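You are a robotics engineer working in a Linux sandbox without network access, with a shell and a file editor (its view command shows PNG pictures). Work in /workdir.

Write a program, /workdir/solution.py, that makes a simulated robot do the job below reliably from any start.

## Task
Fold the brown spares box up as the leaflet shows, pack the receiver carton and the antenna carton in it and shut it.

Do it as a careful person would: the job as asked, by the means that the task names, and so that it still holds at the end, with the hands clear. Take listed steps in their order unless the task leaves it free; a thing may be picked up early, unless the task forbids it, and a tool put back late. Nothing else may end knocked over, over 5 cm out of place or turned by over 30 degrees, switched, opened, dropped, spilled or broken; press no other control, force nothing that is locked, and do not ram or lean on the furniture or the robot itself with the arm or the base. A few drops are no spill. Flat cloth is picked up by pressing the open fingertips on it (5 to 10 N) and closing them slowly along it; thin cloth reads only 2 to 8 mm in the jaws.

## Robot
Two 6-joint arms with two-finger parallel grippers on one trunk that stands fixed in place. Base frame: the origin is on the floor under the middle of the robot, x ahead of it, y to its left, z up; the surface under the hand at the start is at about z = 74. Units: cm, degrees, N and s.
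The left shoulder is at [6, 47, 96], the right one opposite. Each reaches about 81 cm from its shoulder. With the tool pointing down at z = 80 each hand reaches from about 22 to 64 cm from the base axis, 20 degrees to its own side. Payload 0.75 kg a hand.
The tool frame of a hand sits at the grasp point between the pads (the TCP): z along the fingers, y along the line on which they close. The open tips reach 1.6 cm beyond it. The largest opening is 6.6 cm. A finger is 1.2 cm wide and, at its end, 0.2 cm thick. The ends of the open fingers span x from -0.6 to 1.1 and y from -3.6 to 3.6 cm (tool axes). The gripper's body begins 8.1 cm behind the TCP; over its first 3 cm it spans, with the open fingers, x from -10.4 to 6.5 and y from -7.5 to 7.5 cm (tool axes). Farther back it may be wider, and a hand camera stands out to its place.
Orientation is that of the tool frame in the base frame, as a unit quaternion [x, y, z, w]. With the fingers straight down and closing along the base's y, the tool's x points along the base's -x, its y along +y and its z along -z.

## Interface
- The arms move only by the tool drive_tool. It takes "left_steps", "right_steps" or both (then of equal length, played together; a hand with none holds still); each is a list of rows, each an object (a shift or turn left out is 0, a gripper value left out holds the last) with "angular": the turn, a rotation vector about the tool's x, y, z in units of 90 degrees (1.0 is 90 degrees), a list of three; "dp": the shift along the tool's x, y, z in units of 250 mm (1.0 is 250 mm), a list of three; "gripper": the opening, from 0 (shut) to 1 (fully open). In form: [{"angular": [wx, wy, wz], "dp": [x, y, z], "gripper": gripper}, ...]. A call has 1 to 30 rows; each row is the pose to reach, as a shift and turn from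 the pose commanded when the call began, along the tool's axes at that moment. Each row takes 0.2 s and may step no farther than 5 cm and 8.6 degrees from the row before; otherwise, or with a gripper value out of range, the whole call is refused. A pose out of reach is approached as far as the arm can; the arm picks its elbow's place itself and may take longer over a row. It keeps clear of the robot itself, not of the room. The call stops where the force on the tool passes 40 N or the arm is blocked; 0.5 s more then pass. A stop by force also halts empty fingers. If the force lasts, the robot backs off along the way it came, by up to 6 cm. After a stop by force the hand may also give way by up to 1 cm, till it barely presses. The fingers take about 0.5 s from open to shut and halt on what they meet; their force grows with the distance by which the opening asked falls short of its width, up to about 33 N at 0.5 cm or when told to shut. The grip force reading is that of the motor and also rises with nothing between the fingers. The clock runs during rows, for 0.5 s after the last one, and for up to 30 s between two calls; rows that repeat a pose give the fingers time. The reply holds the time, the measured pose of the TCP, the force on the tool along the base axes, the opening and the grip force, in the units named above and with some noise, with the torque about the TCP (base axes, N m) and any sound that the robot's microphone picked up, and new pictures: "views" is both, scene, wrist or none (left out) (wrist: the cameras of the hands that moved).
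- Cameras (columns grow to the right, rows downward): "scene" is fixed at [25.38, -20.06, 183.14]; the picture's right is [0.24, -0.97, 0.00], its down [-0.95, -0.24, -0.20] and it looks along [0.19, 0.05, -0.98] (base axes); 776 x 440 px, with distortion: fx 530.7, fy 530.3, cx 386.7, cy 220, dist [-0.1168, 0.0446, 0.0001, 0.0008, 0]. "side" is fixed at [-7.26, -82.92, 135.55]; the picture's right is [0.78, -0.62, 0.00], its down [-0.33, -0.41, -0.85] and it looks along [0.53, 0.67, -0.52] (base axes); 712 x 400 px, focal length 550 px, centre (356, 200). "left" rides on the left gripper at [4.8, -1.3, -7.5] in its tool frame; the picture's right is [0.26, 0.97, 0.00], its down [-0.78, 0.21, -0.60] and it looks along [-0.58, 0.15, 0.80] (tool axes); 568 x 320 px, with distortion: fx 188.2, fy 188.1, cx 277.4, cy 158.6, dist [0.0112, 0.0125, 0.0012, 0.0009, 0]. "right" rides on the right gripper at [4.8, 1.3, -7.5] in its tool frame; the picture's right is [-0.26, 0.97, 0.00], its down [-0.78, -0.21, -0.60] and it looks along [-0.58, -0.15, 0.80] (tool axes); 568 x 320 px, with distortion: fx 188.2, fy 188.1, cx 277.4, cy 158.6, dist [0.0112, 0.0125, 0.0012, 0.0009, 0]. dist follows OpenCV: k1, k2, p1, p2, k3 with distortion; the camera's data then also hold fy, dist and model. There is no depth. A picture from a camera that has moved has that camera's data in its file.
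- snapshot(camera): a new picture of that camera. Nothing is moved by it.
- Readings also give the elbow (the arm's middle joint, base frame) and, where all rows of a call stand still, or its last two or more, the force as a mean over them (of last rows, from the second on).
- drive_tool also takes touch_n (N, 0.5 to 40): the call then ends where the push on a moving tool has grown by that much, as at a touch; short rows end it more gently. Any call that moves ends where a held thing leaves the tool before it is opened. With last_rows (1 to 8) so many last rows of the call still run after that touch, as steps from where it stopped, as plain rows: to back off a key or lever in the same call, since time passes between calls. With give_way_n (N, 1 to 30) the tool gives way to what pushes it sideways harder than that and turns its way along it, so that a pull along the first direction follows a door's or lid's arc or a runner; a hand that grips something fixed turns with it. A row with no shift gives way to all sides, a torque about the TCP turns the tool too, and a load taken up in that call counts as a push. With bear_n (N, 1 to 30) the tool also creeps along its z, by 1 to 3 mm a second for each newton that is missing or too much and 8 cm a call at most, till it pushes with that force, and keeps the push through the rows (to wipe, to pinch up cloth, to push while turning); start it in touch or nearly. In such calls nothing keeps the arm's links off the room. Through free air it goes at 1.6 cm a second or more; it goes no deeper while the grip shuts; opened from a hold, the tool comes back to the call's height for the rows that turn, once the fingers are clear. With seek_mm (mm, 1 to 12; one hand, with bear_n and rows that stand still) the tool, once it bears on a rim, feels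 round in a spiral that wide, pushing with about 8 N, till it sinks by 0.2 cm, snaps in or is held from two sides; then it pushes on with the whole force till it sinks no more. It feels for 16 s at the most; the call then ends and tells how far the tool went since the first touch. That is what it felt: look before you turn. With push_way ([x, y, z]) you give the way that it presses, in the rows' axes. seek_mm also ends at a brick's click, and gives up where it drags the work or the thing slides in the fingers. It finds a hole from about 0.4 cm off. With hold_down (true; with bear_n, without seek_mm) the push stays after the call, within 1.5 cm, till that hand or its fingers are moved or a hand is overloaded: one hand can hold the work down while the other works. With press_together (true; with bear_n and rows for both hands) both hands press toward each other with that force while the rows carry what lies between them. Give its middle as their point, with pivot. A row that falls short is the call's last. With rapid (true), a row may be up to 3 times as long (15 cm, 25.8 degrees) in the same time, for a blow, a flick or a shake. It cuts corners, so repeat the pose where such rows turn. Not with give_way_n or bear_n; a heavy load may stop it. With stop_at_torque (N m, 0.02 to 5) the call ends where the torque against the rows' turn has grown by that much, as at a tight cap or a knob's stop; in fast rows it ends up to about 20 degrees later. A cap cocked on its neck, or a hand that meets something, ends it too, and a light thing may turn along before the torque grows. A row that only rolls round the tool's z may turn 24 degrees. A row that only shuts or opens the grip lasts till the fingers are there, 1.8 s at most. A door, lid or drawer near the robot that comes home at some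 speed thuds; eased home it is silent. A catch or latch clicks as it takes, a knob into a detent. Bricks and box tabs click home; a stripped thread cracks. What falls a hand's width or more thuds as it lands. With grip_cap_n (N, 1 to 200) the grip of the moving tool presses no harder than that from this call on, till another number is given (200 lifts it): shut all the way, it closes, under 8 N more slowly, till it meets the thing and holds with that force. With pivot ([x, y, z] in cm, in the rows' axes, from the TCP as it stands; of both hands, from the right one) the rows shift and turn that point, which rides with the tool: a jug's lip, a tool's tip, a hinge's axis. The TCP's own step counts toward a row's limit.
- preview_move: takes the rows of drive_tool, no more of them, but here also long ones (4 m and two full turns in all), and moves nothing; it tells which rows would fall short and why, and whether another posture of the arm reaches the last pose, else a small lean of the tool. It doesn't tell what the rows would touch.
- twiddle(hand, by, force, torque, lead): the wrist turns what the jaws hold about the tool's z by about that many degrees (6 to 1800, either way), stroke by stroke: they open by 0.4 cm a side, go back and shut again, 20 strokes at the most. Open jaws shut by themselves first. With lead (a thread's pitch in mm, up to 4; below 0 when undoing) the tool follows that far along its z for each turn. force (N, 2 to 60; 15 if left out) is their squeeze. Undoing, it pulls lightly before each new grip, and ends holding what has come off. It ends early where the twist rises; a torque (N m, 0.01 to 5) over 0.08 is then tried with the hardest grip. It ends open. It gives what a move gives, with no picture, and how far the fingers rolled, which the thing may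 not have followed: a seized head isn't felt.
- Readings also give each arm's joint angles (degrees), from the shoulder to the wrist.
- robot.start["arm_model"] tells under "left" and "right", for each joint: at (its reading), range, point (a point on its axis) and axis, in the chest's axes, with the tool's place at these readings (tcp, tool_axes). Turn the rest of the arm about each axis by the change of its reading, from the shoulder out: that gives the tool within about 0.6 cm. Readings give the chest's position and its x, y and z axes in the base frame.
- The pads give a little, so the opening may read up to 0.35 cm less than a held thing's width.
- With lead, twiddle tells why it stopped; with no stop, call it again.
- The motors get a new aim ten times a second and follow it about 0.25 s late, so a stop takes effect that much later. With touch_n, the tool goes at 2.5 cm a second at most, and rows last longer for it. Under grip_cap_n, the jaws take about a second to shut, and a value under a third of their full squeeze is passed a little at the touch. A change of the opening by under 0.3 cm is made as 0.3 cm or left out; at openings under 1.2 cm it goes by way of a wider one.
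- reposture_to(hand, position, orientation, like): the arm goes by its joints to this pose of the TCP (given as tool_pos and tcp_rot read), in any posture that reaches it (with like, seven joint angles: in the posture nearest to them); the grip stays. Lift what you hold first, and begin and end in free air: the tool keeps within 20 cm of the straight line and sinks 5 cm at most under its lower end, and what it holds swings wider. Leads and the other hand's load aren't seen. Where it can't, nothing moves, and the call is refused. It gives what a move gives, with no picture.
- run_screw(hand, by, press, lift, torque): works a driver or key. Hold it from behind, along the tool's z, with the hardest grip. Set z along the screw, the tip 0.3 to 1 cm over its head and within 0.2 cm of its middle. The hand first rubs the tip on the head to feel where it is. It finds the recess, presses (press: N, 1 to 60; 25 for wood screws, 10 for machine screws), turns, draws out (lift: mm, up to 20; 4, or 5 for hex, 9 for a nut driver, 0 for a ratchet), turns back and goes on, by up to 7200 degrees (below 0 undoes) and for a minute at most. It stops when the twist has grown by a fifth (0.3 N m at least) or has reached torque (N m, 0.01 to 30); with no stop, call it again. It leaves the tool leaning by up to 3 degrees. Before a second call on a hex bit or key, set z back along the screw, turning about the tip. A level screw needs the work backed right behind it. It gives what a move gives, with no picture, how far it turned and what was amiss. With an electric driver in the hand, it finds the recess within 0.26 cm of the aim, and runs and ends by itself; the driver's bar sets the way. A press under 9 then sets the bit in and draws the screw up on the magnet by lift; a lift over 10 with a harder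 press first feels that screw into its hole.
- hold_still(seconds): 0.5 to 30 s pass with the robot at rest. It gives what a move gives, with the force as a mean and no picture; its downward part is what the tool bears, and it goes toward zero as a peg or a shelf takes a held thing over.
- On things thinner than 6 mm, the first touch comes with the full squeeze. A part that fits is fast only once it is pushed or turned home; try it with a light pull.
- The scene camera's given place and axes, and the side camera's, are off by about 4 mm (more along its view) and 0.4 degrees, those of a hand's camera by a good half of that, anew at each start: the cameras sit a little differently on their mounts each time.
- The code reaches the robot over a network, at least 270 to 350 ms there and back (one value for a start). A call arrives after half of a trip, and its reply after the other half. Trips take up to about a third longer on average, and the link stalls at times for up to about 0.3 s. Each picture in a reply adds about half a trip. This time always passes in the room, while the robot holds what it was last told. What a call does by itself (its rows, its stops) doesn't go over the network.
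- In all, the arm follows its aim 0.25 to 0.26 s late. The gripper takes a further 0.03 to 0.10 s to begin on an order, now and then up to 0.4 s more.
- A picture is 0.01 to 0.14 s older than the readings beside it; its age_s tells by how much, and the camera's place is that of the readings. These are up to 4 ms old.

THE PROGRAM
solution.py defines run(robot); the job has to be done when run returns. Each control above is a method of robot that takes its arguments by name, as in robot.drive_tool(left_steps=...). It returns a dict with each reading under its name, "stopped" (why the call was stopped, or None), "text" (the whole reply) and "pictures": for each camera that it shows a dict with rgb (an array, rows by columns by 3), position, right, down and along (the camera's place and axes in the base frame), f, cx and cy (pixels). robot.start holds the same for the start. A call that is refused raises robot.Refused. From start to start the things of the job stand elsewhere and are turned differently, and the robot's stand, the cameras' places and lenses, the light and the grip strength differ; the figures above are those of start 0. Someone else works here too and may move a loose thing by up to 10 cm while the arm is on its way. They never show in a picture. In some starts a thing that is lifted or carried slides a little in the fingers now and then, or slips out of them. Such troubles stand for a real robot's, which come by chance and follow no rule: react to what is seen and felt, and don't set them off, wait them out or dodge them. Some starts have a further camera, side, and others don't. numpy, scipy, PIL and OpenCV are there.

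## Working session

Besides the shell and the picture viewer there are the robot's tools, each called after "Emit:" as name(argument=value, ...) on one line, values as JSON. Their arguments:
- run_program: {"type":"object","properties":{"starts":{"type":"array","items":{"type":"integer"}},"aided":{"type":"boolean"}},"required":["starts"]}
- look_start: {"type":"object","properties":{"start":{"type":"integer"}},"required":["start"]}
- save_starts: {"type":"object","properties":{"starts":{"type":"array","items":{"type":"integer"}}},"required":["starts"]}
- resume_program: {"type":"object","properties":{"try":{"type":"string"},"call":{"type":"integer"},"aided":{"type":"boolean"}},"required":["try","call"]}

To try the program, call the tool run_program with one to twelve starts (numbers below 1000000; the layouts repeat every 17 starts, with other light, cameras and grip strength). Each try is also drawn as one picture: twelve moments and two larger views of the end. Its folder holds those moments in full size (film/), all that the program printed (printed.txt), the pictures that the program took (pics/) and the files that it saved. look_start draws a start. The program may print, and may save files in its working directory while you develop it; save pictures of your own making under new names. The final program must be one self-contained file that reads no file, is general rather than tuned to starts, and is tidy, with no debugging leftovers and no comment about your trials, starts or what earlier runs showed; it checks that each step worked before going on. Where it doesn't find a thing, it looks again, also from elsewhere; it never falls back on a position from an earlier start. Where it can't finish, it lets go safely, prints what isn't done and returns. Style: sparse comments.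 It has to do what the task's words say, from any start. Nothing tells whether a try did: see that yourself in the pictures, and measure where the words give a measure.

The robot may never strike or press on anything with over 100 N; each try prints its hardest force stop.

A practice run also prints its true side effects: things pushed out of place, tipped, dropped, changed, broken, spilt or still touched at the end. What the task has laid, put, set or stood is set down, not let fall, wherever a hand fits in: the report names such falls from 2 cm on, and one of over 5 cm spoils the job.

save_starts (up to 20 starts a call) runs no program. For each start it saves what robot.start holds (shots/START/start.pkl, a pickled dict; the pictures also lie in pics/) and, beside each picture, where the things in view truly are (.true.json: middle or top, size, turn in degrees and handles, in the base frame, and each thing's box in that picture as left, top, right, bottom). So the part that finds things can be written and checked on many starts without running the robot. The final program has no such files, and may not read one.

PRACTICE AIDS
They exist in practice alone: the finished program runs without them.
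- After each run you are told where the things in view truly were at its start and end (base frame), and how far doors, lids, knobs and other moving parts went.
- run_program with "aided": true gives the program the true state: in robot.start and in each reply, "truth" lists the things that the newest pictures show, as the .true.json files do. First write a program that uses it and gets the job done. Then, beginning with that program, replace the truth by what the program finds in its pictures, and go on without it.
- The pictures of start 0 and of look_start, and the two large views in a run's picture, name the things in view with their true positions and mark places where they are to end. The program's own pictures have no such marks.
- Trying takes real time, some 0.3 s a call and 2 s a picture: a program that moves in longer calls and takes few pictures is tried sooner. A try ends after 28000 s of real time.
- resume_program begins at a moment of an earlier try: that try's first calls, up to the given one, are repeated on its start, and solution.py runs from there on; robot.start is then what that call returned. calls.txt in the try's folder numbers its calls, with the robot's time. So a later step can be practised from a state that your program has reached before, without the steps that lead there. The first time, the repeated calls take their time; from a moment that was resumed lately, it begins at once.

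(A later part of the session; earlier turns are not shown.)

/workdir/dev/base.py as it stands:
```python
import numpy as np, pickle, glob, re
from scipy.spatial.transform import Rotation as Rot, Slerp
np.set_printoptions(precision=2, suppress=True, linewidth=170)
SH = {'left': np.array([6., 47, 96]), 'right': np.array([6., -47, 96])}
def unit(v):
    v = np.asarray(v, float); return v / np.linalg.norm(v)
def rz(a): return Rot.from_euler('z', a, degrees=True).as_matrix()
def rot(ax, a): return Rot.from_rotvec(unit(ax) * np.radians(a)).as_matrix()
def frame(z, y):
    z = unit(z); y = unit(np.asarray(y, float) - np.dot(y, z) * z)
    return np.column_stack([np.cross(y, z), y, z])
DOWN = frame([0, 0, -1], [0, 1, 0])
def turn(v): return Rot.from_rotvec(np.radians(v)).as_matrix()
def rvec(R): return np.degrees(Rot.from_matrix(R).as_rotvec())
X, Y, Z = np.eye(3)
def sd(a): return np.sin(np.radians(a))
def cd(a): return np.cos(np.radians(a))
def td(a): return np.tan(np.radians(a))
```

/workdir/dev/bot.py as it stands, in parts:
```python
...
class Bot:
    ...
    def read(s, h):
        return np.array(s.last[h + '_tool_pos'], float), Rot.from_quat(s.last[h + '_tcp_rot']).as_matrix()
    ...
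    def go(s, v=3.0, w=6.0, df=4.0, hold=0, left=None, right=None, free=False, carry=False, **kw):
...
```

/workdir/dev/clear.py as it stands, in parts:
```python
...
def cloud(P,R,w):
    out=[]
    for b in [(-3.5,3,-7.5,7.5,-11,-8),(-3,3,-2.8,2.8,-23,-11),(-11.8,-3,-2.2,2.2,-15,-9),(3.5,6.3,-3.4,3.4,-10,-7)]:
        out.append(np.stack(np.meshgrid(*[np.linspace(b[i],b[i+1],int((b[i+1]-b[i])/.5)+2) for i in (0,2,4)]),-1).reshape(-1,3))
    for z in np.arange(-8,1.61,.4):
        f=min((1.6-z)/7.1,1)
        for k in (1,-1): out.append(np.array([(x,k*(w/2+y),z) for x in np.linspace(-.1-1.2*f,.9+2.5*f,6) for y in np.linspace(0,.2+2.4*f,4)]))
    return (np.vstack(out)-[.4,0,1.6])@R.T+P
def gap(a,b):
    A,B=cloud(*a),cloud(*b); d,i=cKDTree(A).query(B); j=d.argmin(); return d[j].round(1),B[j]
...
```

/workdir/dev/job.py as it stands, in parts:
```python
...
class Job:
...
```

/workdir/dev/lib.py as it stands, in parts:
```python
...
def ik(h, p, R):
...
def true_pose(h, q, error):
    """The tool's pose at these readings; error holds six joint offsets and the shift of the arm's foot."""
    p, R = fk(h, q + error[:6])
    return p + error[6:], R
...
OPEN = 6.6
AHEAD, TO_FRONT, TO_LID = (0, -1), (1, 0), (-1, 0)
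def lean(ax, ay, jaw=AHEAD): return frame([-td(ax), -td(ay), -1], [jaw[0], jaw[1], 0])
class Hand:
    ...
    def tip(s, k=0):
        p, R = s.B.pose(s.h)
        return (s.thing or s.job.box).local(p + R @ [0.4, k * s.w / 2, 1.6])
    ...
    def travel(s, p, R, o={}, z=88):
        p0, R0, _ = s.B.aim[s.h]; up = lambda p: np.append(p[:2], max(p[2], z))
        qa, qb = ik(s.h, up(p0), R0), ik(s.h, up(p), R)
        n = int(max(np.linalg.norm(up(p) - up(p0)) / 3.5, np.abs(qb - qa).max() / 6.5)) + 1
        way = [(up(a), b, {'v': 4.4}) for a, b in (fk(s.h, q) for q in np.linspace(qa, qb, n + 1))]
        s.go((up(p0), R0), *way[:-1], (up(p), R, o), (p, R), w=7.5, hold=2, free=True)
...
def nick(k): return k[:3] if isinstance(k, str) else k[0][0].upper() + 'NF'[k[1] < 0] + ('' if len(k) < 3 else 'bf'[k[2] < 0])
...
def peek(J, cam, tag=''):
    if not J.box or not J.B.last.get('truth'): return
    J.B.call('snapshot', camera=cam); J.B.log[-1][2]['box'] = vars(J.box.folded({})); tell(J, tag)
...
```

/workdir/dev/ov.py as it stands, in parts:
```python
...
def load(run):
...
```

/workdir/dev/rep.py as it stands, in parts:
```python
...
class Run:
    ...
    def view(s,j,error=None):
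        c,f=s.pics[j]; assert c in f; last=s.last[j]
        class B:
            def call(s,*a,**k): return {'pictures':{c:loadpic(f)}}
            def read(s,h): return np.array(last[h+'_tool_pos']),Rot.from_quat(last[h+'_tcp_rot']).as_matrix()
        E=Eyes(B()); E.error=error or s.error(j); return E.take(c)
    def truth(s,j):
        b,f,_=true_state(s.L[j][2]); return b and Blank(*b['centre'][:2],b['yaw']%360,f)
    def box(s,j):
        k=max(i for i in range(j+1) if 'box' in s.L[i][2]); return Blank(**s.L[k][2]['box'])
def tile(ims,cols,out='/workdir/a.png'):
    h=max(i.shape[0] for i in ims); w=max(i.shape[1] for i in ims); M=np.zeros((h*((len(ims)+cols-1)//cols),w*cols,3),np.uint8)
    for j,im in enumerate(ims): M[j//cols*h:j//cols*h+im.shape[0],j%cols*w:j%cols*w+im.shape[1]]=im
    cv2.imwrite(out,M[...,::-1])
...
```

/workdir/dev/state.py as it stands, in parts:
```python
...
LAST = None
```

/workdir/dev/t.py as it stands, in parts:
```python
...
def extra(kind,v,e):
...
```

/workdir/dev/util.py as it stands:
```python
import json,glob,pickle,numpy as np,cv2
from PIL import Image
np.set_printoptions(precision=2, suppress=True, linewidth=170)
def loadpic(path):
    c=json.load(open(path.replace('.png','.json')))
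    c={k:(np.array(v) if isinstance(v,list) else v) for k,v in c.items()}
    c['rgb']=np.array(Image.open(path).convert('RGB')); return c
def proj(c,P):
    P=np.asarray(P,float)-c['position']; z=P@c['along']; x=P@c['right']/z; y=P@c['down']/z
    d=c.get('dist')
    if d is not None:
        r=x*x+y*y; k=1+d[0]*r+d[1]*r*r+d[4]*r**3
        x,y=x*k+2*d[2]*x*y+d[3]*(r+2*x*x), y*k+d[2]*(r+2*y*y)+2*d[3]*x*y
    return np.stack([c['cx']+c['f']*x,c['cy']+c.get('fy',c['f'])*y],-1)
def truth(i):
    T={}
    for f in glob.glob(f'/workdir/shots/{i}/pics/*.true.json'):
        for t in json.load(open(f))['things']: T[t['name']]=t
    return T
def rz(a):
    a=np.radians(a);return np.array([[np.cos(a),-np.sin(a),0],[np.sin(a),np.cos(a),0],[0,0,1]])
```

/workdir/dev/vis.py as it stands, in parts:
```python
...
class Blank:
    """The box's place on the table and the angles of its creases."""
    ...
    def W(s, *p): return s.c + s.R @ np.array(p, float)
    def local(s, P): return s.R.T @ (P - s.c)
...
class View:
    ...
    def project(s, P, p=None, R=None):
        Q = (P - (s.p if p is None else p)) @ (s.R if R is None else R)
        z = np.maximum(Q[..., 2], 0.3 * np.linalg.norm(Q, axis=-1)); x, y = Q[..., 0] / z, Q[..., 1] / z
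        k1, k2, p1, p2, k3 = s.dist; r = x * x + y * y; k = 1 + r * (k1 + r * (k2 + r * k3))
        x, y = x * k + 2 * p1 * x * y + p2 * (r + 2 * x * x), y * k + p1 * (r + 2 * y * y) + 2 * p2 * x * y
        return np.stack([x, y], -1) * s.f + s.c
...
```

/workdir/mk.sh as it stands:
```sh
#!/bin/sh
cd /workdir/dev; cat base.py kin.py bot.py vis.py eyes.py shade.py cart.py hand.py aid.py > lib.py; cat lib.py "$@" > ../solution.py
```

```bash
cd /workdir && cat dev/rep.py | head -50; ls runs/052_start0/pics | sed -n '1,400p' | tr '\n' ' ' | cut -c1-2500
```

```text
import sys,glob,os; sys.path.insert(0,'/workdir/dev')
from lib import *
import lib
from util import loadpic
lib.dbg=print
class Run:
    def __init__(s,name):
        s.dir=sorted(glob.glob(f'/workdir/runs/{name}*'))[0]; s.L=L=pickle.load(open(s.dir+'/log.pkl','rb'))
        files=[f for f in glob.glob(s.dir+'/pics/*.png') if not f.split('/')[-1].startswith('000')]
        files.sort(key=lambda f:int(f.split('/')[-1].split('_')[0]))
        idx=[(j,c) for j,e in enumerate(L) if e[0]!='start' for c in e[2]['cams']]
        s.pics=dict((j,(c,f)) for (j,c),f in zip(idx,files[len(files)-len(idx):])); s.last=[]; last={}
        for e in L: last={**last,**e[2]}; s.last.append(last)
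        s.states={j:pickle.loads(e[2]['state']) for j,e in enumerate(L) if 'state' in e[2]}
    def error(s,j): return {c:np.append(e,[0,0,0])[:len(SPREAD[c])] for c,e in s.states[max([k for k in s.states if k<=j] or [min(s.states)])][4].items()}
    def view(s,j,error=None):
        c,f=s.pics[j]; assert c in f; last=s.last[j]
        class B:
            def call(s,*a,**k): return {'pictures':{c:loadpic(f)}}
            def read(s,h): return np.array(last[h+'_tool_pos']),Rot.from_quat(last[h+'_tcp_rot']).as_matrix()
        E=Eyes(B()); E.error=error or s.error(j); return E.take(c)
    def truth(s,j):
        b,f,_=true_state(s.L[j][2]); return b and Blank(*b['centre'][:2],b['yaw']%360,f)
    def box(s,j):
        k=max(i for i in range(j+1) if 'box' in s.L[i][2]); return Blank(**s.L[k][2]['box'])
def tile(ims,cols,out='/workdir/a.png'):
    h=max(i.shape[0] for i in ims); w=max(i.shape[1] for i in ims); M=np.zeros((h*((len(ims)+cols-1)//cols),w*cols,3),np.uint8)
    for j,im in enumerate(ims): M[j//cols*h:j//cols*h+im.shape[0],j%cols*w:j%cols*w+im.shape[1]]=im
    cv2.imwrite(out,M[...,::-1])
def wire(v,box,s=1.4,tag=''):
    im=cv2.resize(v.rgb.astype(np.uint8),None,fx=s,fy=s,interpolation=cv2.INTER_CUBIC)
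    if box:
        F=box.frames()
        for k,(R,t) in F.items():
            P=BORDERS[k][:,0]@R.T+t; ok=box.depth(v.p,P,F,k)>0.99
            for q in v.project(P[ok]): cv2.circle(im,tuple(np.int32((q+.5)*s-.5)),1,(255,0,255),-1)
    cv2.putText(im,tag,(5,18),0,.6,(255,0,255),2); return im
def crop(v,box,s=2.4,tag='',draw=False,c=(0,8,0),hw=(85,130)):
    im=wire(v,box if draw else None,s); c=np.int32(v.project(box.W(*c))*s); h,w=int(hw[0]*s),int(hw[1]*s)
    im=im[max(c[1]-h,0):c[1]+h,max(c[0]-w,0):c[0]+w].copy(); cv2.putText(im,tag,(5,18),0,.6,(255,0,255),2); return im
if __name__=='__main__':
    # rep.py RUN cols [w]call...   (w: draw believed box with true folds)
    r=Run(sys.argv[1]); ims=[]
    for a in sys.argv[3:]:
        j=int(a.strip('w')); v=r.view(j); b=r.box(j); t=r.truth(j)
        if t: b.fold={**b.fold,**t.fold}
        ims.append(crop(v,b,2.2,str(j),'w' in a) if v.cam=='scene' else wire(v,b if 'w' in a else None,1.0+0.4*('w' in a),str(j)))
    tile(ims,int(sys.argv[2]))
000_left.json 000_left.png 000_right.json 000_right.png 000_scene.json 000_scene.png 000_side.json 000_side.png 004_scene.json 004_scene.png 008_right.json 008_right.png 011_right.json 011_right.png 015_right.json 015_right.png 019_right.json 019_right.png 021_right.json 021_right.png 027_left.json 027_left.png 030_left.json 030_left.png 034_left.json 034_left.png 038_left.json 038_left.png 040_left.json 040_left.png 043_scene.json 043_scene.png 044_scene.json 044_scene.png 045_scene.json 045_scene.png 048_left.json 048_left.png 053_left.json 053_left.png 062_left.json 062_left.png 068_scene.json 068_scene.png 079_scene.json 079_scene.png 081_left.json 081_left.png 086_left.json 086_left.png 095_left.json 095_left.png 100_scene.json 100_scene.png 102_scene.json 102_scene.png 112_scene.json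 112_scene.png 114_scene.json 114_scene.png 124_scene.json 124_scene.png 126_scene.json 126_scene.png 145_scene.json 145_scene.png 147_scene.json 147_scene.png 157_scene.json 157_scene.png 160_right.json 160_right.png 162_right.json 162_right.png 165_right.json 165_right.png 167_right.json 167_right.png 169_right.json 169_right.png 171_right.json 171_right.png 175_right.json 175_right.png 177_right.json 177_right.png 179_right.json 179_right.png 184_left.json 184_left.png 186_left.json 186_left.png 188_left.json 188_left.png 190_left.json 190_left.png 193_left.json 193_left.png 195_left.json 195_left.png 197_left.json 197_left.png 199_left.json 199_left.png 201_left.json 201_left.png 204_scene.json 204_scene.png 205_scene.json 205_scene.png 207_scene.json 207_scene.png 225_scene.json 225_scene.png 227_right.json 227_right.png 228_scene.json 228_scene.png 241_right.json 241_right.png 246_scene.json 246_scene.png 248_scene.json 248_scene.png 258_right.json 258_right.png 265_right.json 265_right.png 272_scene.json 272_scene.png 275_right.json 275_right.png 276_scene.json 276_scene.png 289_right.json 289_right.png 295_scene.json 295_scene.png 297_scene.json 297_scene.png 308_right.json 308_right.png 315_right.json 315_right.png 322_scene.json 322_scene.png 324_scene.json 324_scene.png 333_scene.json 333_scene.png 335_left.json 335_left.png 336_scene.json 336_scene.png 349_left.json 349_left.png 353_scene.json 353_scene.png 355_scene.json 355_scene.png 365_right.json 365_right.png 372_right.json 372_right.png 378_scene.json 378_scene.png 380_scene.json 380_scene.png 390_left.json 390_left.png 396_left.json 396_left.png 402_scene.json 402_scene.png 405_scene.json 405_scene.png 
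```

```bash
cd /workdir && python3 dev/rep.py 052 3 384 387 393 395 403 411 && echo ok
```

```text
ok
```

View /workdir/a.png

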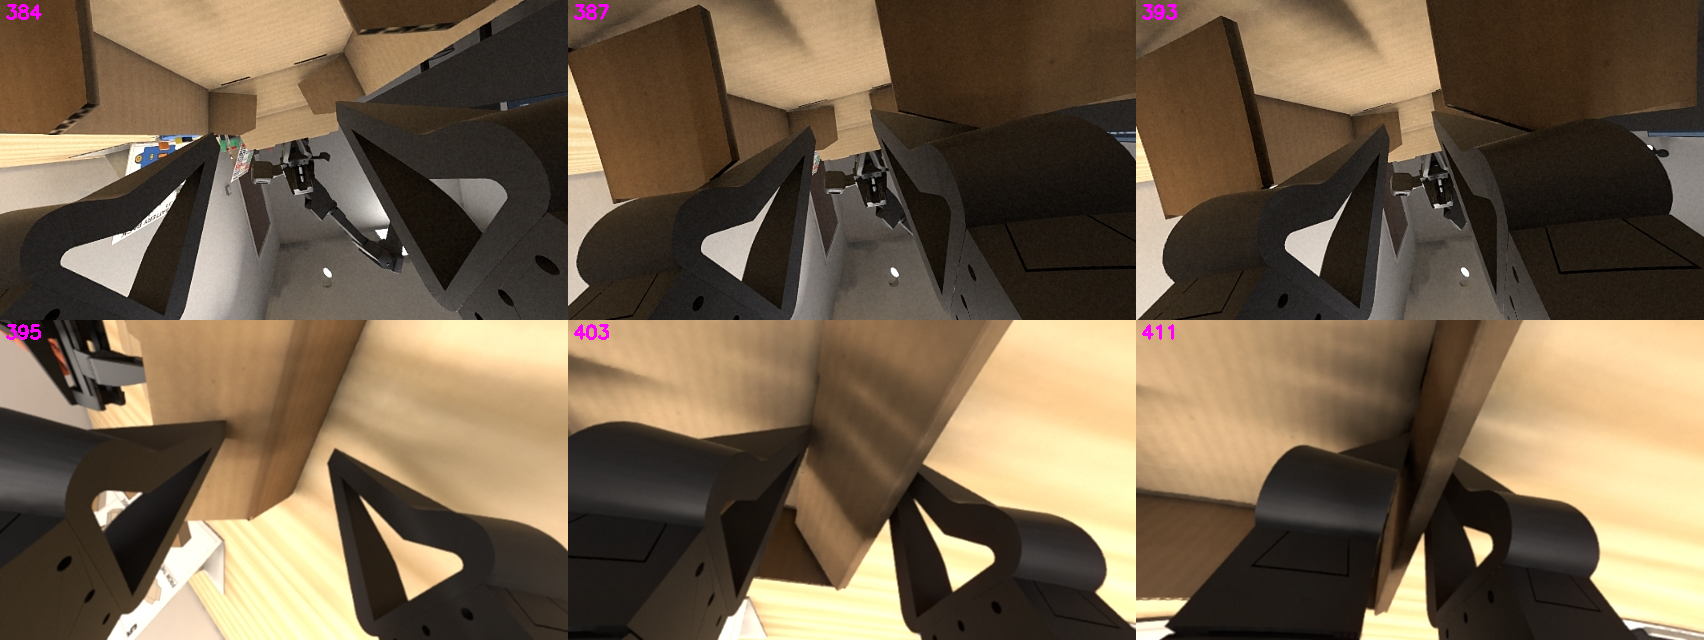

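```bash
cd /workdir && cat > /tmp/c.py <<'E'
import sys; sys.path.insert(0,'/workdir/dev')
from rep import *
for name in '047','048','049','050','052':
    r=Run(name)
    for j,e in enumerate(r.L):
        if e[0]!='snapshot' or 'right' not in e[2]['cams'] or 'box' not in e[2]: continue
        t=r.truth(j)
        if not t or not 20<t.fold.get('front',0)<50: continue
        l=r.last[j]; dq=np.append(e[5]['right'],[0,0,0])[:9]
        p,R=true_pose('right',ik('right',np.array(l['right_tool_pos']),Rot.from_quat(l['right_tcp_rot']).as_matrix()),dq)
        b=r.box(j); Rl=b.R.T@R; P=b.local(p+R@[.4,0,1.6]); C=b.local(p+R@[.4,0,-4])
        print(name,j,'tip',P,'mid',C,'err',rvec(Rl@lean(0,60,TO_FRONT).T),'w',l['right_grip_width'],'F',b.R.T@l['right_wrist_force'],{nick(k):round(v) for k,v in t.fold.items() if k[0]=='side' or k[0]=='ear' and k[2]>0}, b.local(t.c)[:2])
E
python3 /tmp/c.py
```

```text
047 368 tip [-0.31  3.88  4.74] mid [-0.28  8.77  7.46] err [-0.85  0.51 -0.02] w 3.34 F [ 1.05 -0.94 21.5 ] {'ENb': 82, 'EFb': 82, 'SN': 88, 'SF': 82} [-0.12 -0.62]
048 368 tip [-0.28  3.92  4.68] mid [-0.27  8.8   7.43] err [-0.56  0.82  0.36] w 3.36 F [ 2.    1.91 21.5 ] {'ENb': 81, 'EFb': 82, 'SN': 87, 'SF': 83} [-0.03 -0.51]
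049 368 tip [-0.29  3.89  4.68] mid [-0.28  8.77  7.43] err [-0.67  0.41  0.13] w 3.25 F [ 6.06  4.45 21.3 ] {'ENb': 82, 'EFb': 80, 'SN': 89, 'SF': 82} [-0.12 -0.62]
049 370 tip [-0.25  3.96  4.43] mid [-0.25  8.83  7.19] err [-0.44 -0.03  0.02] w 2.71 F [ 1.91  1.71 19.6 ] {'ENb': 81, 'EFb': 80, 'SN': 92, 'SF': 85} [-0.12 -0.62]
049 372 tip [-0.27  3.97  4.29] mid [-0.25  8.85  7.06] err [-0.47 -0.23 -0.34] w 2.25 F [ 1.6   1.79 20.1 ] {'ENb': 81, 'EFb': 79, 'SN': 92, 'SF': 86} [-0.12 -0.62]
050 363 tip [-0.06  4.17  7.57] mid [-0.09  9.03 10.36] err [-0.12 -0.21  0.25] w 6.59 F [4.62 3.26 3.9 ] {'ENb': 79, 'EFb': 80, 'SN': 74, 'SF': 68} [ 0.27 -0.39]
050 366 tip [-0.13  3.94  4.64] mid [-0.13  8.81  7.4 ] err [-0.44  0.71  0.33] w 3.28 F [ 5.83  3.13 20.4 ] {'EFb': 83, 'ENb': 80, 'SN': 86, 'SF': 84} [ 0.17 -0.4 ]
050 369 tip [-0.14  4.43  7.13] mid [-0.1   9.26  9.96] err [ 0.4  -0.02 -0.42] w 6.59 F [-6.01 -3.54 -4.3 ] {'EFb': 74, 'ENb': 71, 'SN': 79, 'SF': 76} [ 0.27 -0.39]
050 372 tip [-0.13  4.09  4.03] mid [-0.12  8.94  6.83] err [-0.06  0.2   0.07] w 2.27 F [ 4.05  4.63 17.2 ] {'EFb': 76, 'ENb': 71, 'SN': 91, 'SF': 92} [ 0.17 -0.5 ]
052 384 tip [0.13 4.13 7.5 ] mid [ 0.12  8.97 10.31] err [ 0.14 -0.08  0.17] w 6.6 F [5.5 3.6 3.7] {'ENb': 82, 'EFb': 78, 'SN': 74, 'SF': 74} [-0.05 -0.4 ]
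052 387 tip [-0.35  4.08  4.54] mid [-0.33  8.96  7.29] err [-0.56  0.51  0.12] w 3.27 F [ 1.7  2.2 17.5] {'ENb': 84, 'EFb': 81, 'SN': 88, 'SF': 85} [-0.05 -0.4 ]
052 390 tip [-0.24  4.59  7.11] mid [-0.23  9.42  9.96] err [ 0.51 -0.11 -0.18] w 6.54 F [-6.1 -4.1 -5.4] {'ENb': 75, 'EFb': 72, 'SF': 79, 'SN': 79} [ 0.15 -0.4 ]
052 393 tip [0.25 3.87 4.28] mid [0.21 8.75 7.03] err [-0.58 -0.66  0.04] w 2.57 F [ 3.2  2.7 17.2] {'ENb': 75, 'EFb': 76, 'SN': 92, 'SF': 83} [ 0.05 -0.4 ]
052 436 tip [-0.06  4.1   7.52] mid [-0.08  8.94 10.33] err [ 0.09 -0.39 -0.08] w 6.54 F [3.7  3.71 4.  ] {'ENb': 68, 'EFb': 61, 'SN': 74, 'SF': 68} [ 0.31 -0.1 ]
```

```bash
cd /workdir && cat > rs.sh <<'E'
#!/bin/sh
# rs.sh RUN CALL [LAST] [extra.py] : solution resuming at the step stashed at that call
cd /workdir; python3 - "$1" "$2" <<'PY'
import sys,glob,pickle
L=pickle.load(open(sorted(glob.glob('/workdir/runs/%s*/log.pkl'%sys.argv[1]))[0],'rb')); i=int(sys.argv[2]); last={}
for e in L[:i+1]: last.update({k:v for k,v in e[2].items() if k.startswith(('left_','right_'))})
open('/workdir/dev/state.py','w').write(f"STATE = {i}, {L[i][2]['state']!r}, {last!r}\n")
PY
echo "LAST = ${3:-None}" >> dev/state.py; ./mk.sh state.py job.py $4; python3 -c "import solution"
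E
cat > dev/x1.py <<'E'
def front(s):
    H = s.R; R = lean(0, 60, TO_FRONT)
    for y, f in (1.5, 16), (1.5, 16), (0.7, 16):
        at = lambda z, **more: H.at((0, y, z), R, **more)
        H.travel(*at(11, grip=OPEN)); H.go(at(7.5), v=1, hold=2, free=True)
        peek(s, H.h, f'above {H.tip()}')
        H.go(at(5.6, F=-4 * Z), at(5.6, F=-f * Z), v=.5, hold=2)
        peek(s, H.h, f'on {H.tip()} {s.B.last["right_wrist_force"]}')
        for w, z in (5.8, 5.42), (5, 5.22), (4.2, 5), (3.6, 4.8), (3, 4.65):
            H.go(at(z, grip=w, F=-f * Z, n=3), hold=2)
            peek(s, H.h, f'w {H.w} {H.tip()} {s.B.last["right_wrist_force"]}')
        peek(s, 'scene')
        H.go(at(5.5), at(9), v=0.7, hold=1)
        peek(s, H.h, f'off {H.tip()}')
Job.front = front
E
./rs.sh 052 364 11 x1.py
```

```text
(no output)
```

Emit:
resume_program(try="runs/052_start0", call=364, aided=true)

```text
start 0: the program ran to its end; ended at 910 s after 55 calls; force stops 0; side effects: none; picture: runs/053_start0/film.png
truly, at the start (base frame, cm): brown spares box middle [45.5, -20.2, 74.1], turned -155.0 degrees; receiver carton middle [38.3, 13.6, 74.8], turned 153.0 degrees; brown spares box inside top [45.6, -20.3, 74.3], turned -155.0 degrees; antenna carton middle [53.7, 14.5, 74.8], turned 139.0 degrees; brown spares box right side middle [35.5, -24.8, 74.1], turned to -0.0 degrees (shut 90.0, open 0.0); brown spares box right front ear middle [30.7, -14.6, 74.1], turned to -0.0 degrees (shut 90.0, open 0.0); brown spares box right back ear middle [40.3, -35.0, 74.1], turned to 0.0 degrees (shut 90.0, open 0.0); brown spares box front wall middle [40.6, -9.7, 74.1], turned to -0.0 degrees (shut 90.0, open 0.0); brown spares box wall top middle [39.2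, -6.8, 74.1], turned to -0.0 degrees (shut 90.0, open 0.0); brown spares box back wall middle [50.4, -30.6, 74.1], turned to -0.0 degrees (shut 90.0, open 0.0); brown spares box inner wall middle [37.9, -4.0, 74.1], turned to -0.0 degrees (shut 90.0, open 0.0); brown spares box left side middle [55.5, -15.5, 74.1], turned to -0.0 degrees (shut 90.0, open 0.0); brown spares box left front ear middle [50.7, -5.3, 74.1], turned to -0.0 degrees (shut 90.0, open 0.0); brown spares box left back ear middle [60.2, -25.7, 74.1], turned to 0.0 degrees (shut 90.0, open 0.0); brown spares box right lid wing middle [46.2, -45.1, 74.1], turned to 0.0 degrees (shut 90.0, open 0.0); brown spares box lid middle [55.0, -40.6, 74.1], turned to 0.0 degrees (shut 90.0, open 0.0)
truly, at the end (base frame, cm): brown spares box middle [38.9, 0.6, 74.2], turned -179.0 degrees; receiver carton middle [36.4, 53.1, 74.8], turned 180.0 degrees; brown spares box inside top [38.9, 0.5, 74.3], turned -179.0 degrees; antenna carton middle [36.5, 43.2, 74.8], turned -180.0 degrees; brown spares box right side middle [30.2, 0.5, 77.0], turned to 79.1 degrees (shut 90.0, open 0.0); brown spares box right back ear middle [33.0, -9.0, 77.5], turned to 64.5 degrees (shut 90.0, open 0.0); brown spares box left side middle [47.6, 0.8, 77.0], turned to 78.8 degrees (shut 90.0, open 0.0); brown spares box left back ear middle [45.1, -8.8, 77.5], turned to 65.9 degrees (shut 90.0, open 0.0); brown spares box back wall middle [39.1, -10.9, 74.2], turned to 0.0 degrees (shut 90.0, open 0.0); brown spares box right front ear middle [32.9, 9.5, 77.5], turned to 78.2 degrees (shut 90.0, open 0.0); brown spares box left front ear middle [44.6, 9.7, 77.5], turned to 78.6 degrees (shut 90.0, open 0.0); brown spares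 box front wall middle [38.7, 12.2, 74.2], turned to -0.0 degrees (shut 90.0, open 0.0); brown spares box wall top middle [38.6, 15.4, 74.1], turned to 0.0 degrees (shut 90.0, open 0.0); brown spares box inner wall middle [38.6, 18.4, 74.8], turned to 13.1 degrees (shut 90.0, open 0.0); brown spares box lid middle [39.3, -21.9, 74.2], turned to -0.0 degrees (shut 90.0, open 0.0); brown spares box right lid wing middle [29.4, -22.4, 74.2], turned to 0.1 degrees (shut 90.0, open 0.0)
truly, parts that move: brown spares box right side turns from 90 (shut) to 0 (open) degrees: -0 at the start, -0 to 134.6 on the way, 79.1 at the end; brown spares box right front ear turns from 90 (shut) to 0 (open) degrees: -0 at the start, -0.8 to 145 on the way, 78.2 at the end; brown spares box right back ear turns from 90 (shut) to 0 (open) degrees: 0 at the start, -0.8 to 151.6 on the way, 64.5 at the end; brown spares box front wall turns from 90 (shut) to 0 (open) degrees: -0 at the start, -0.2 to 0.3 on the way, -0 at the end; brown spares box wall top turns from 90 (shut) to 0 (open) degrees: -0 at the start, -0.1 to 14.3 on the way, 0 at the end; brown spares box back wall turns from 90 (shut) to 0 (open) degrees: -0 at the start, -0 to 0.2 on the way, 0 at the end; brown spares box inner wall turns from 90 (shut) to 0 (open) degrees: -0 at the start, -0.1 to 34.5 on the way, 13.1 at the end; brown spares box left side turns from 90 (shut) to 0 (open) degrees: -0 at the start, -0 to 134.2 on the way, 78.8 at the end
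```

```bash
cd /workdir; cut -c1-200 runs/053_start0/dbg.txt | sed 's/ENf=[0-9]* //; s/EFf=[0-9]* //; s/inn=13//'
```

```text
== [364] roll the front wall over
[368] above [-0.17  1.38  7.53] | (38.6,0.5,180) d(0.2,-0.1,0) SN=74 SF=74 ENb=82 EFb=78 
[370] on [0.91 2.49 3.17] [-3.4, -1.6, 7.0] | (38.6,0.4,180) d(0.2,0.0,0) SN=74 SF=78 ENb=60 EFb=69 
[372] w 5.76 [1.03 2.68 2.56] [-2.9, -1.6, 4.6] | (38.6,0.4,180) d(0.2,0.0,0) SN=76 SF=79 ENb=51 EFb=63 
[374] w 4.96 [1.07 2.66 2.2 ] [-3.1, -2.1, 3.9] | (38.6,0.4,180) d(0.2,0.0,0) SN=76 SF=78 ENb=50 EFb=63 
[376] w 4.15 [1.03 2.62 2.2 ] [-4.4, -4.8, 5.1] | (38.6,0.4,180) d(0.2,0.0,0) SN=76 SF=78 ENb=54 EFb=63 
[378] w 3.55 [0.9  2.5  2.23] [-4.2, -5.2, 5.6] | (38.6,0.4,180) d(0.2,0.0,0) SN=77 SF=78 ENb=55 EFb=64 
[380] w 2.95 [0.82 2.45 2.21] [-4.8, -4.8, 5.7] | (38.6,0.5,180) d(0.2,-0.1,0) SN=78 SF=78 ENb=56 EFb=65 
[381]  | (38.6,0.5,180) d(0.2,-0.1,0) SN=78 SF=78 ENb=56 EFb=65 
[383] off [0.13 1.69 8.59] | (38.6,0.5,180) d(0.2,-0.1,0) SN=78 SF=78 ENb=64 EFb=65 
[386] above [0.04 1.3  7.7 ] | (38.6,0.5,180) d(0.2,-0.1,0) SN=78 SF=78 ENb=64 EFb=65 
[388] on [0.89 2.59 2.88] [-0.5, -0.4, 3.8] | (38.6,0.4,180) d(0.2,0.0,0) SN=78 SF=78 ENb=56 EFb=63 
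[390] w 5.75 [0.91 2.62 2.62] [-1.8, -1.7, 5.4] | (38.6,0.4,180) d(0.2,0.0,0) SN=78 SF=78 ENb=52 EFb=63 
[392] w 5.05 [0.98 2.62 2.51] [-3.6, -2.5, 3.3] | (38.6,0.4,180) d(0.2,0.0,0) SN=79 SF=78 ENb=52 EFb=63 
[394] w 4.15 [0.92 2.64 2.16] [-4.2, -3.5, 4.8] | (38.6,0.4,180) d(0.2,0.0,0) SN=79 SF=79 ENb=53 EFb=63 
[396] w 3.55 [0.83 2.55 2.2 ] [-4.9, -4.2, 5.9] | (38.6,0.4,180) d(0.2,0.0,0) SN=79 SF=79 ENb=56 EFb=64 
[398] w 3.05 [0.77 2.53 2.19] [-3.8, -4.2, 6.3] | (38.6,0.4,180) d(0.2,0.0,0) SN=79 SF=78 ENb=57 EFb=64 
[399]  | (38.6,0.4,180) d(0.2,0.0,0) SN=80 SF=78 ENb=57 EFb=65 
[401] off [0.13 1.53 8.58] | (38.6,0.4,180) d(0.2,0.0,0) SN=79 SF=78 ENb=64 EFb=65 
[404] above [-0.12  0.65  7.55] | (38.6,0.4,180) d(0.2,0.0,0) SN=79 SF=78 ENb=64 EFb=65 
[406] on [1.   1.88 2.76] [2.7, 1.1, 3.3] | (38.6,0.4,180) d(0.2,0.0,0) SN=79 SF=78 ENb=64 EFb=65 
[408] w 5.8 [1.02 1.94 2.63] [-0.2, -1.4, 3.7] | (38.6,0.4,180) d(0.2,0.0,0) SN=79 SF=78 ENb=62 EFb=65 
[410] w 5.0 [1.02 1.92 2.61] [-4.3, -5.2, 6.9] | (38.6,0.4,180) d(0.2,0.0,0) SN=79 SF=78 ENb=63 EFb=65 
[412] w 4.2 [0.87 1.73 2.6 ] [-6.0, -5.8, 8.7] | (38.7,0.5,181) d(0.1,-0.1,1) SN=79 SF=79 ENb=64 EFb=65 
[414] w 3.6 [0.81 1.64 2.59] [-5.0, -6.2, 9.4] | (38.8,0.6,181) d(0.0,-0.2,1) SN=79 SF=79 ENb=64 EFb=65 
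[416] w 3.0 [0.77 1.57 2.52] [-6.7, -5.8, 10.9] | (38.9,0.6,181) d(-0.1,-0.2,1) SN=79 SF=80 ENb=64 EFb=66 
[417]  | (38.9,0.6,181) d(-0.1,-0.2,1) SN=79 SF=80 ENb=64 EFb=66 
[419] off [0.23 0.74 8.6 ] | (38.9,0.6,181) d(-0.1,-0.2,1) SN=79 SF=79 ENb=64 EFb=66 
```

```bash
cd /workdir; cat > /tmp/c.py <<'E'
import sys; sys.path.insert(0,'/workdir/dev')
from rep import *
r=Run('052'); ims=[]
for j,h in (319,'left'),(423,'left'),(367,'right'):
    v=r.view(j); l=r.last[j]
    p,R=true_pose(h,ik(h,np.array(l[h+'_tool_pos']),Rot.from_quat(l[h+'_tcp_rot']).as_matrix()),r.L[j][5][h])
    s=5; im=cv2.resize(np.clip(v.rgb**.6*9,0,255).astype(np.uint8),None,fx=s,fy=s,interpolation=cv2.INTER_CUBIC)
    for y in -7.5,-5,0,5,7.5:
        for x in -3.5,3:
            for z in -8,-11:
                q=v.project(p+R@[x,y,z]); cv2.circle(im,tuple(np.int32((q+.5)*s)),3,(255,0,255) if abs(y)>7 else (0,255,0),-1)
    c=np.int32(v.project(p-9*R[:,2])*s); ims.append(im[max(c[1]-300,0):c[1]+300,max(c[0]-280,0):c[0]+280]); print(l[h+'_grip_width'])
tile(ims,3)
E
python3 /tmp/c.py
```

```text
1.46
4.58
0.0
```

View /workdir/a.png

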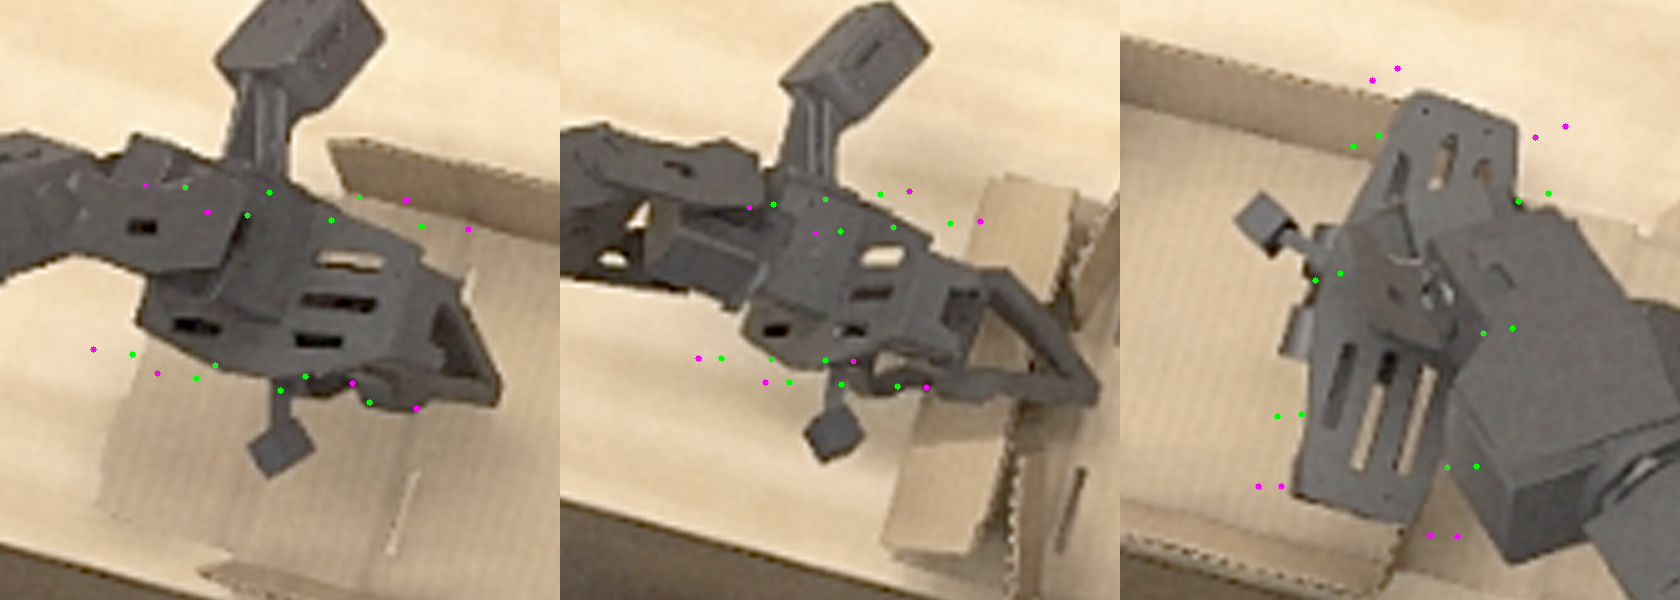

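```bash
cd /workdir && python3 - <<'E'
t=open('dev/clear.py').read()
t=t.replace("[(-3.5,3,-7.5,7.5,-11,-8),(-3,3,-2.8,2.8,-23,-11),(-11.8,-3,-2.2,2.2,-15,-9),(3.5,6.3,-3.4,3.4,-10,-7)]","[(-2.5,2.5,-7.5,7.5,-11,-8),(-3.5,3.3,-4,4,-11,-8),(-3,3,-2.8,2.8,-23,-11),(-11.8,-3,-2.2,2.2,-15,-9),(3.5,6.,-2.2,2.2,-9,-6.7)]").replace("/.5)+2","/.8)+2").replace("np.arange(-8,1.61,.4)","np.arange(-8,1.61,.8)")
open('dev/clear.py','w').write(t)
E
cat > /tmp/c.py <<'E'
import sys; sys.path.insert(0,'/workdir/dev')
from clear import *
b=Blank(38,1,180)
def J(h,P,R):
    Rw=b.R@R; p=b.W(*P)-Rw@[.4,0,1.6]; return ik(h,p,Rw).round(0), np.linalg.norm(p-20*Rw[:,2]-SH[h]).round(1)
for xl,al in (-4,0),(-5,0),(-4,-10):
    T=cKDTree(cloud((xl,-8.35,1),lean(al,0),1)); out=[]
    for xr in 4,5.5:
      for psi in range(0,71,10):
        for th in (45,52,60,68):
          for rho in (-45,-20,0,20,45,90):
            R=rz(-psi)@lean(0,th,TO_FRONT)@rz(rho); P=(xr,-9.,6.3); q,d=J('right',P,R)
            if q[4]<22 or abs(q[5])>165 or abs(q[3])>165: continue
            C=cloud(P,R,0); g=T.query(C)[0].min(); body=C[np.linalg.norm(C-P,axis=1)>4]
            out.append((round(g,1),xr,psi,th,rho,body[:,2].min().round(1),q[3:].tolist()))
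    print(xl,al,J('left',(xl,-8.35,1),lean(al,0)))
    for psi in range(0,71,10): print('  ',*sorted([o for o in out if o[2]==psi],reverse=True)[:2])
E
python3 /tmp/c.py | sed 's/np.float64//g; s/array//g'
```

```text
-4 0 (([46., 48., 72., -0., 60., 46.]), (52.4))
   ((1.5), 5.5, 0, 52, -45, (6.8), [85.0, 26.0, -151.0]) ((0.9), 5.5, 0, 68, 90, (2.9), [121.0, 40.0, -54.0])
   ((2.3), 5.5, 10, 68, 90, (2.9), [143.0, 35.0, -67.0]) ((2.3), 5.5, 10, 68, 20, (3.8), [143.0, 35.0, -137.0])
   ((2.7), 4, 20, 68, 45, (3.6), [163.0, 32.0, -124.0]) ((2.4), 4, 20, 68, 90, (2.9), [163.0, 32.0, -79.0])
  
   ((4.7), 5.5, 40, 68, -45, (3.6), [-142.0, 35.0, 111.0]) ((4.5), 5.5, 40, 68, -20, (3.8), [-143.0, 35.0, 136.0])
   ((4.7), 5.5, 50, 68, -45, (3.6), [-121.0, 40.0, 98.0]) ((4.6), 5.5, 50, 60, -45, (5.2), [-107.0, 31.0, 84.0])
   ((4.6), 5.5, 60, 68, 90, (2.9), [-105.0, 46.0, -135.0]) ((4.6), 5.5, 60, 68, -45, (3.6), [-104.0, 46.0, 88.0])
   ((4.6), 5.5, 70, 68, 90, (2.9), [-91.0, 54.0, -144.0]) ((4.6), 5.5, 70, 68, -45, (3.6), [-90.0, 54.0, 80.0])
-5 0 (([45., 49., 69., -0., 61., 45.]), (53.1))
   ((1.9), 5.5, 0, 52, -45, (6.8), [85.0, 26.0, -151.0]) ((1.3), 5.5, 0, 45, -45, (7.4), [60.0, 26.0, -126.0])
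   ((3.0), 5.5, 10, 68, -45, (3.6), [144.0, 35.0, 158.0]) ((2.9), 5.5, 10, 68, 20, (3.8), [143.0, 35.0, -137.0])
   ((3.3), 4, 20, 68, 90, (2.9), [163.0, 32.0, -79.0]) ((3.3), 4, 20, 68, -45, (3.6), [165.0, 32.0, 145.0])
  
   ((5.6), 5.5, 40, 68, -45, (3.6), [-142.0, 35.0, 111.0]) ((5.4), 5.5, 40, 68, -20, (3.8), [-143.0, 35.0, 136.0])
   ((5.5), 5.5, 50, 68, -45, (3.6), [-121.0, 40.0, 98.0]) ((5.5), 5.5, 50, 60, -45, (5.2), [-107.0, 31.0, 84.0])
   ((5.5), 5.5, 60, 68, -45, (3.6), [-104.0, 46.0, 88.0]) ((5.4), 5.5, 60, 68, 90, (2.9), [-105.0, 46.0, -135.0])
   ((5.4), 5.5, 70, 68, 90, (2.9), [-91.0, 54.0, -144.0]) ((5.4), 5.5, 70, 68, -45, (3.6), [-90.0, 54.0, 80.0])
-4 -10 (([43., 54., 61.,  7., 73., 41.]), (55.0))
   ((2.6), 5.5, 0, 45, -45, (7.4), [60.0, 26.0, -126.0]) ((2.5), 5.5, 0, 52, -45, (6.8), [85.0, 26.0, -151.0])
   ((4.1), 5.5, 10, 68, -45, (3.6), [144.0, 35.0, 158.0]) ((3.4), 5.5, 10, 68, 20, (3.8), [143.0, 35.0, -137.0])
   ((4.1), 4, 20, 68, -45, (3.6), [165.0, 32.0, 145.0]) ((4.0), 4, 20, 68, 90, (2.9), [163.0, 32.0, -79.0])
  
   ((6.4), 5.5, 40, 68, -45, (3.6), [-142.0, 35.0, 111.0]) ((6.3), 5.5, 40, 60, -45, (5.2), [-129.0, 24.0, 98.0])
   ((6.4), 5.5, 50, 68, -45, (3.6), [-121.0, 40.0, 98.0]) ((6.4), 5.5, 50, 60, -45, (5.2), [-107.0, 31.0, 84.0])
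   ((6.4), 5.5, 60, 68, -45, (3.6), [-104.0, 46.0, 88.0]) ((6.3), 5.5, 60, 68, 90, (2.9), [-105.0, 46.0, -135.0])
   ((6.4), 5.5, 70, 68, 90, (2.9), [-91.0, 54.0, -144.0]) ((6.3), 5.5, 70, 68, -45, (3.6), [-90.0, 54.0, 80.0])
```

```bash
cd /workdir && cat > /tmp/c.py <<'E'
import sys; sys.path.insert(0,'/workdir/dev')
from clear import *
b=Blank(38,1,180)
def J(h,P,R):
    Rw=b.R@R; p=b.W(*P)-Rw@[.4,0,1.6]; return ik(h,p,Rw).round(0), np.linalg.norm(p-20*Rw[:,2]-SH[h]).round(1)
for xl in -2,-4:
  for ax,ay in (25,8),(30,12),(35,10),(20,20),(30,20):
    print(xl,ax,ay,[(gap(((xl,-8.35,1),lean(0,0),1),((4.5,-8.2,6.3),lean(ax,ay,j),0))[0]) for j in (TO_FRONT,(1,1),(0,1))],J('right',(4.5,-8.2,6.3),lean(ax,ay,(0,1))))
E
python3 /tmp/c.py | sed 's/np.float64//g; s/array//g'
```

```text
-2 25 8 [(1.1), (0.4), (0.7)] (([  71.,   54.,   53.,  -25.,   59., -100.]), (56.6))
-2 30 12 [(1.2), (0.6), (0.9)] (([ 72.,  51.,  61., -32.,  51., -94.]), (54.9))
-2 35 10 [(1.5), (0.9), (1.2)] (([ 74.,  53.,  60., -39.,  54., -89.]), (55.2))
-2 20 20 [(0.2), (0.3), (0.3)] (([  68.,   47.,   68.,  -16.,   41., -106.]), (53.3))
-2 30 20 [(1.2), (0.6), (0.8)] (([ 71.,  47.,  71., -34.,  39., -91.]), (52.5))
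-4 25 8 [(3.0), (2.3), (2.7)] (([  71.,   54.,   53.,  -25.,   59., -100.]), (56.6))
-4 30 12 [(3.2), (2.6), (2.9)] (([ 72.,  51.,  61., -32.,  51., -94.]), (54.9))
-4 35 10 [(3.4), (2.9), (3.1)] (([ 74.,  53.,  60., -39.,  54., -89.]), (55.2))
-4 20 20 [(1.9), (1.8), (2.3)] (([  68.,   47.,   68.,  -16.,   41., -106.]), (53.3))
-4 30 20 [(3.2), (2.6), (2.8)] (([ 71.,  47.,  71., -34.,  39., -91.]), (52.5))
```

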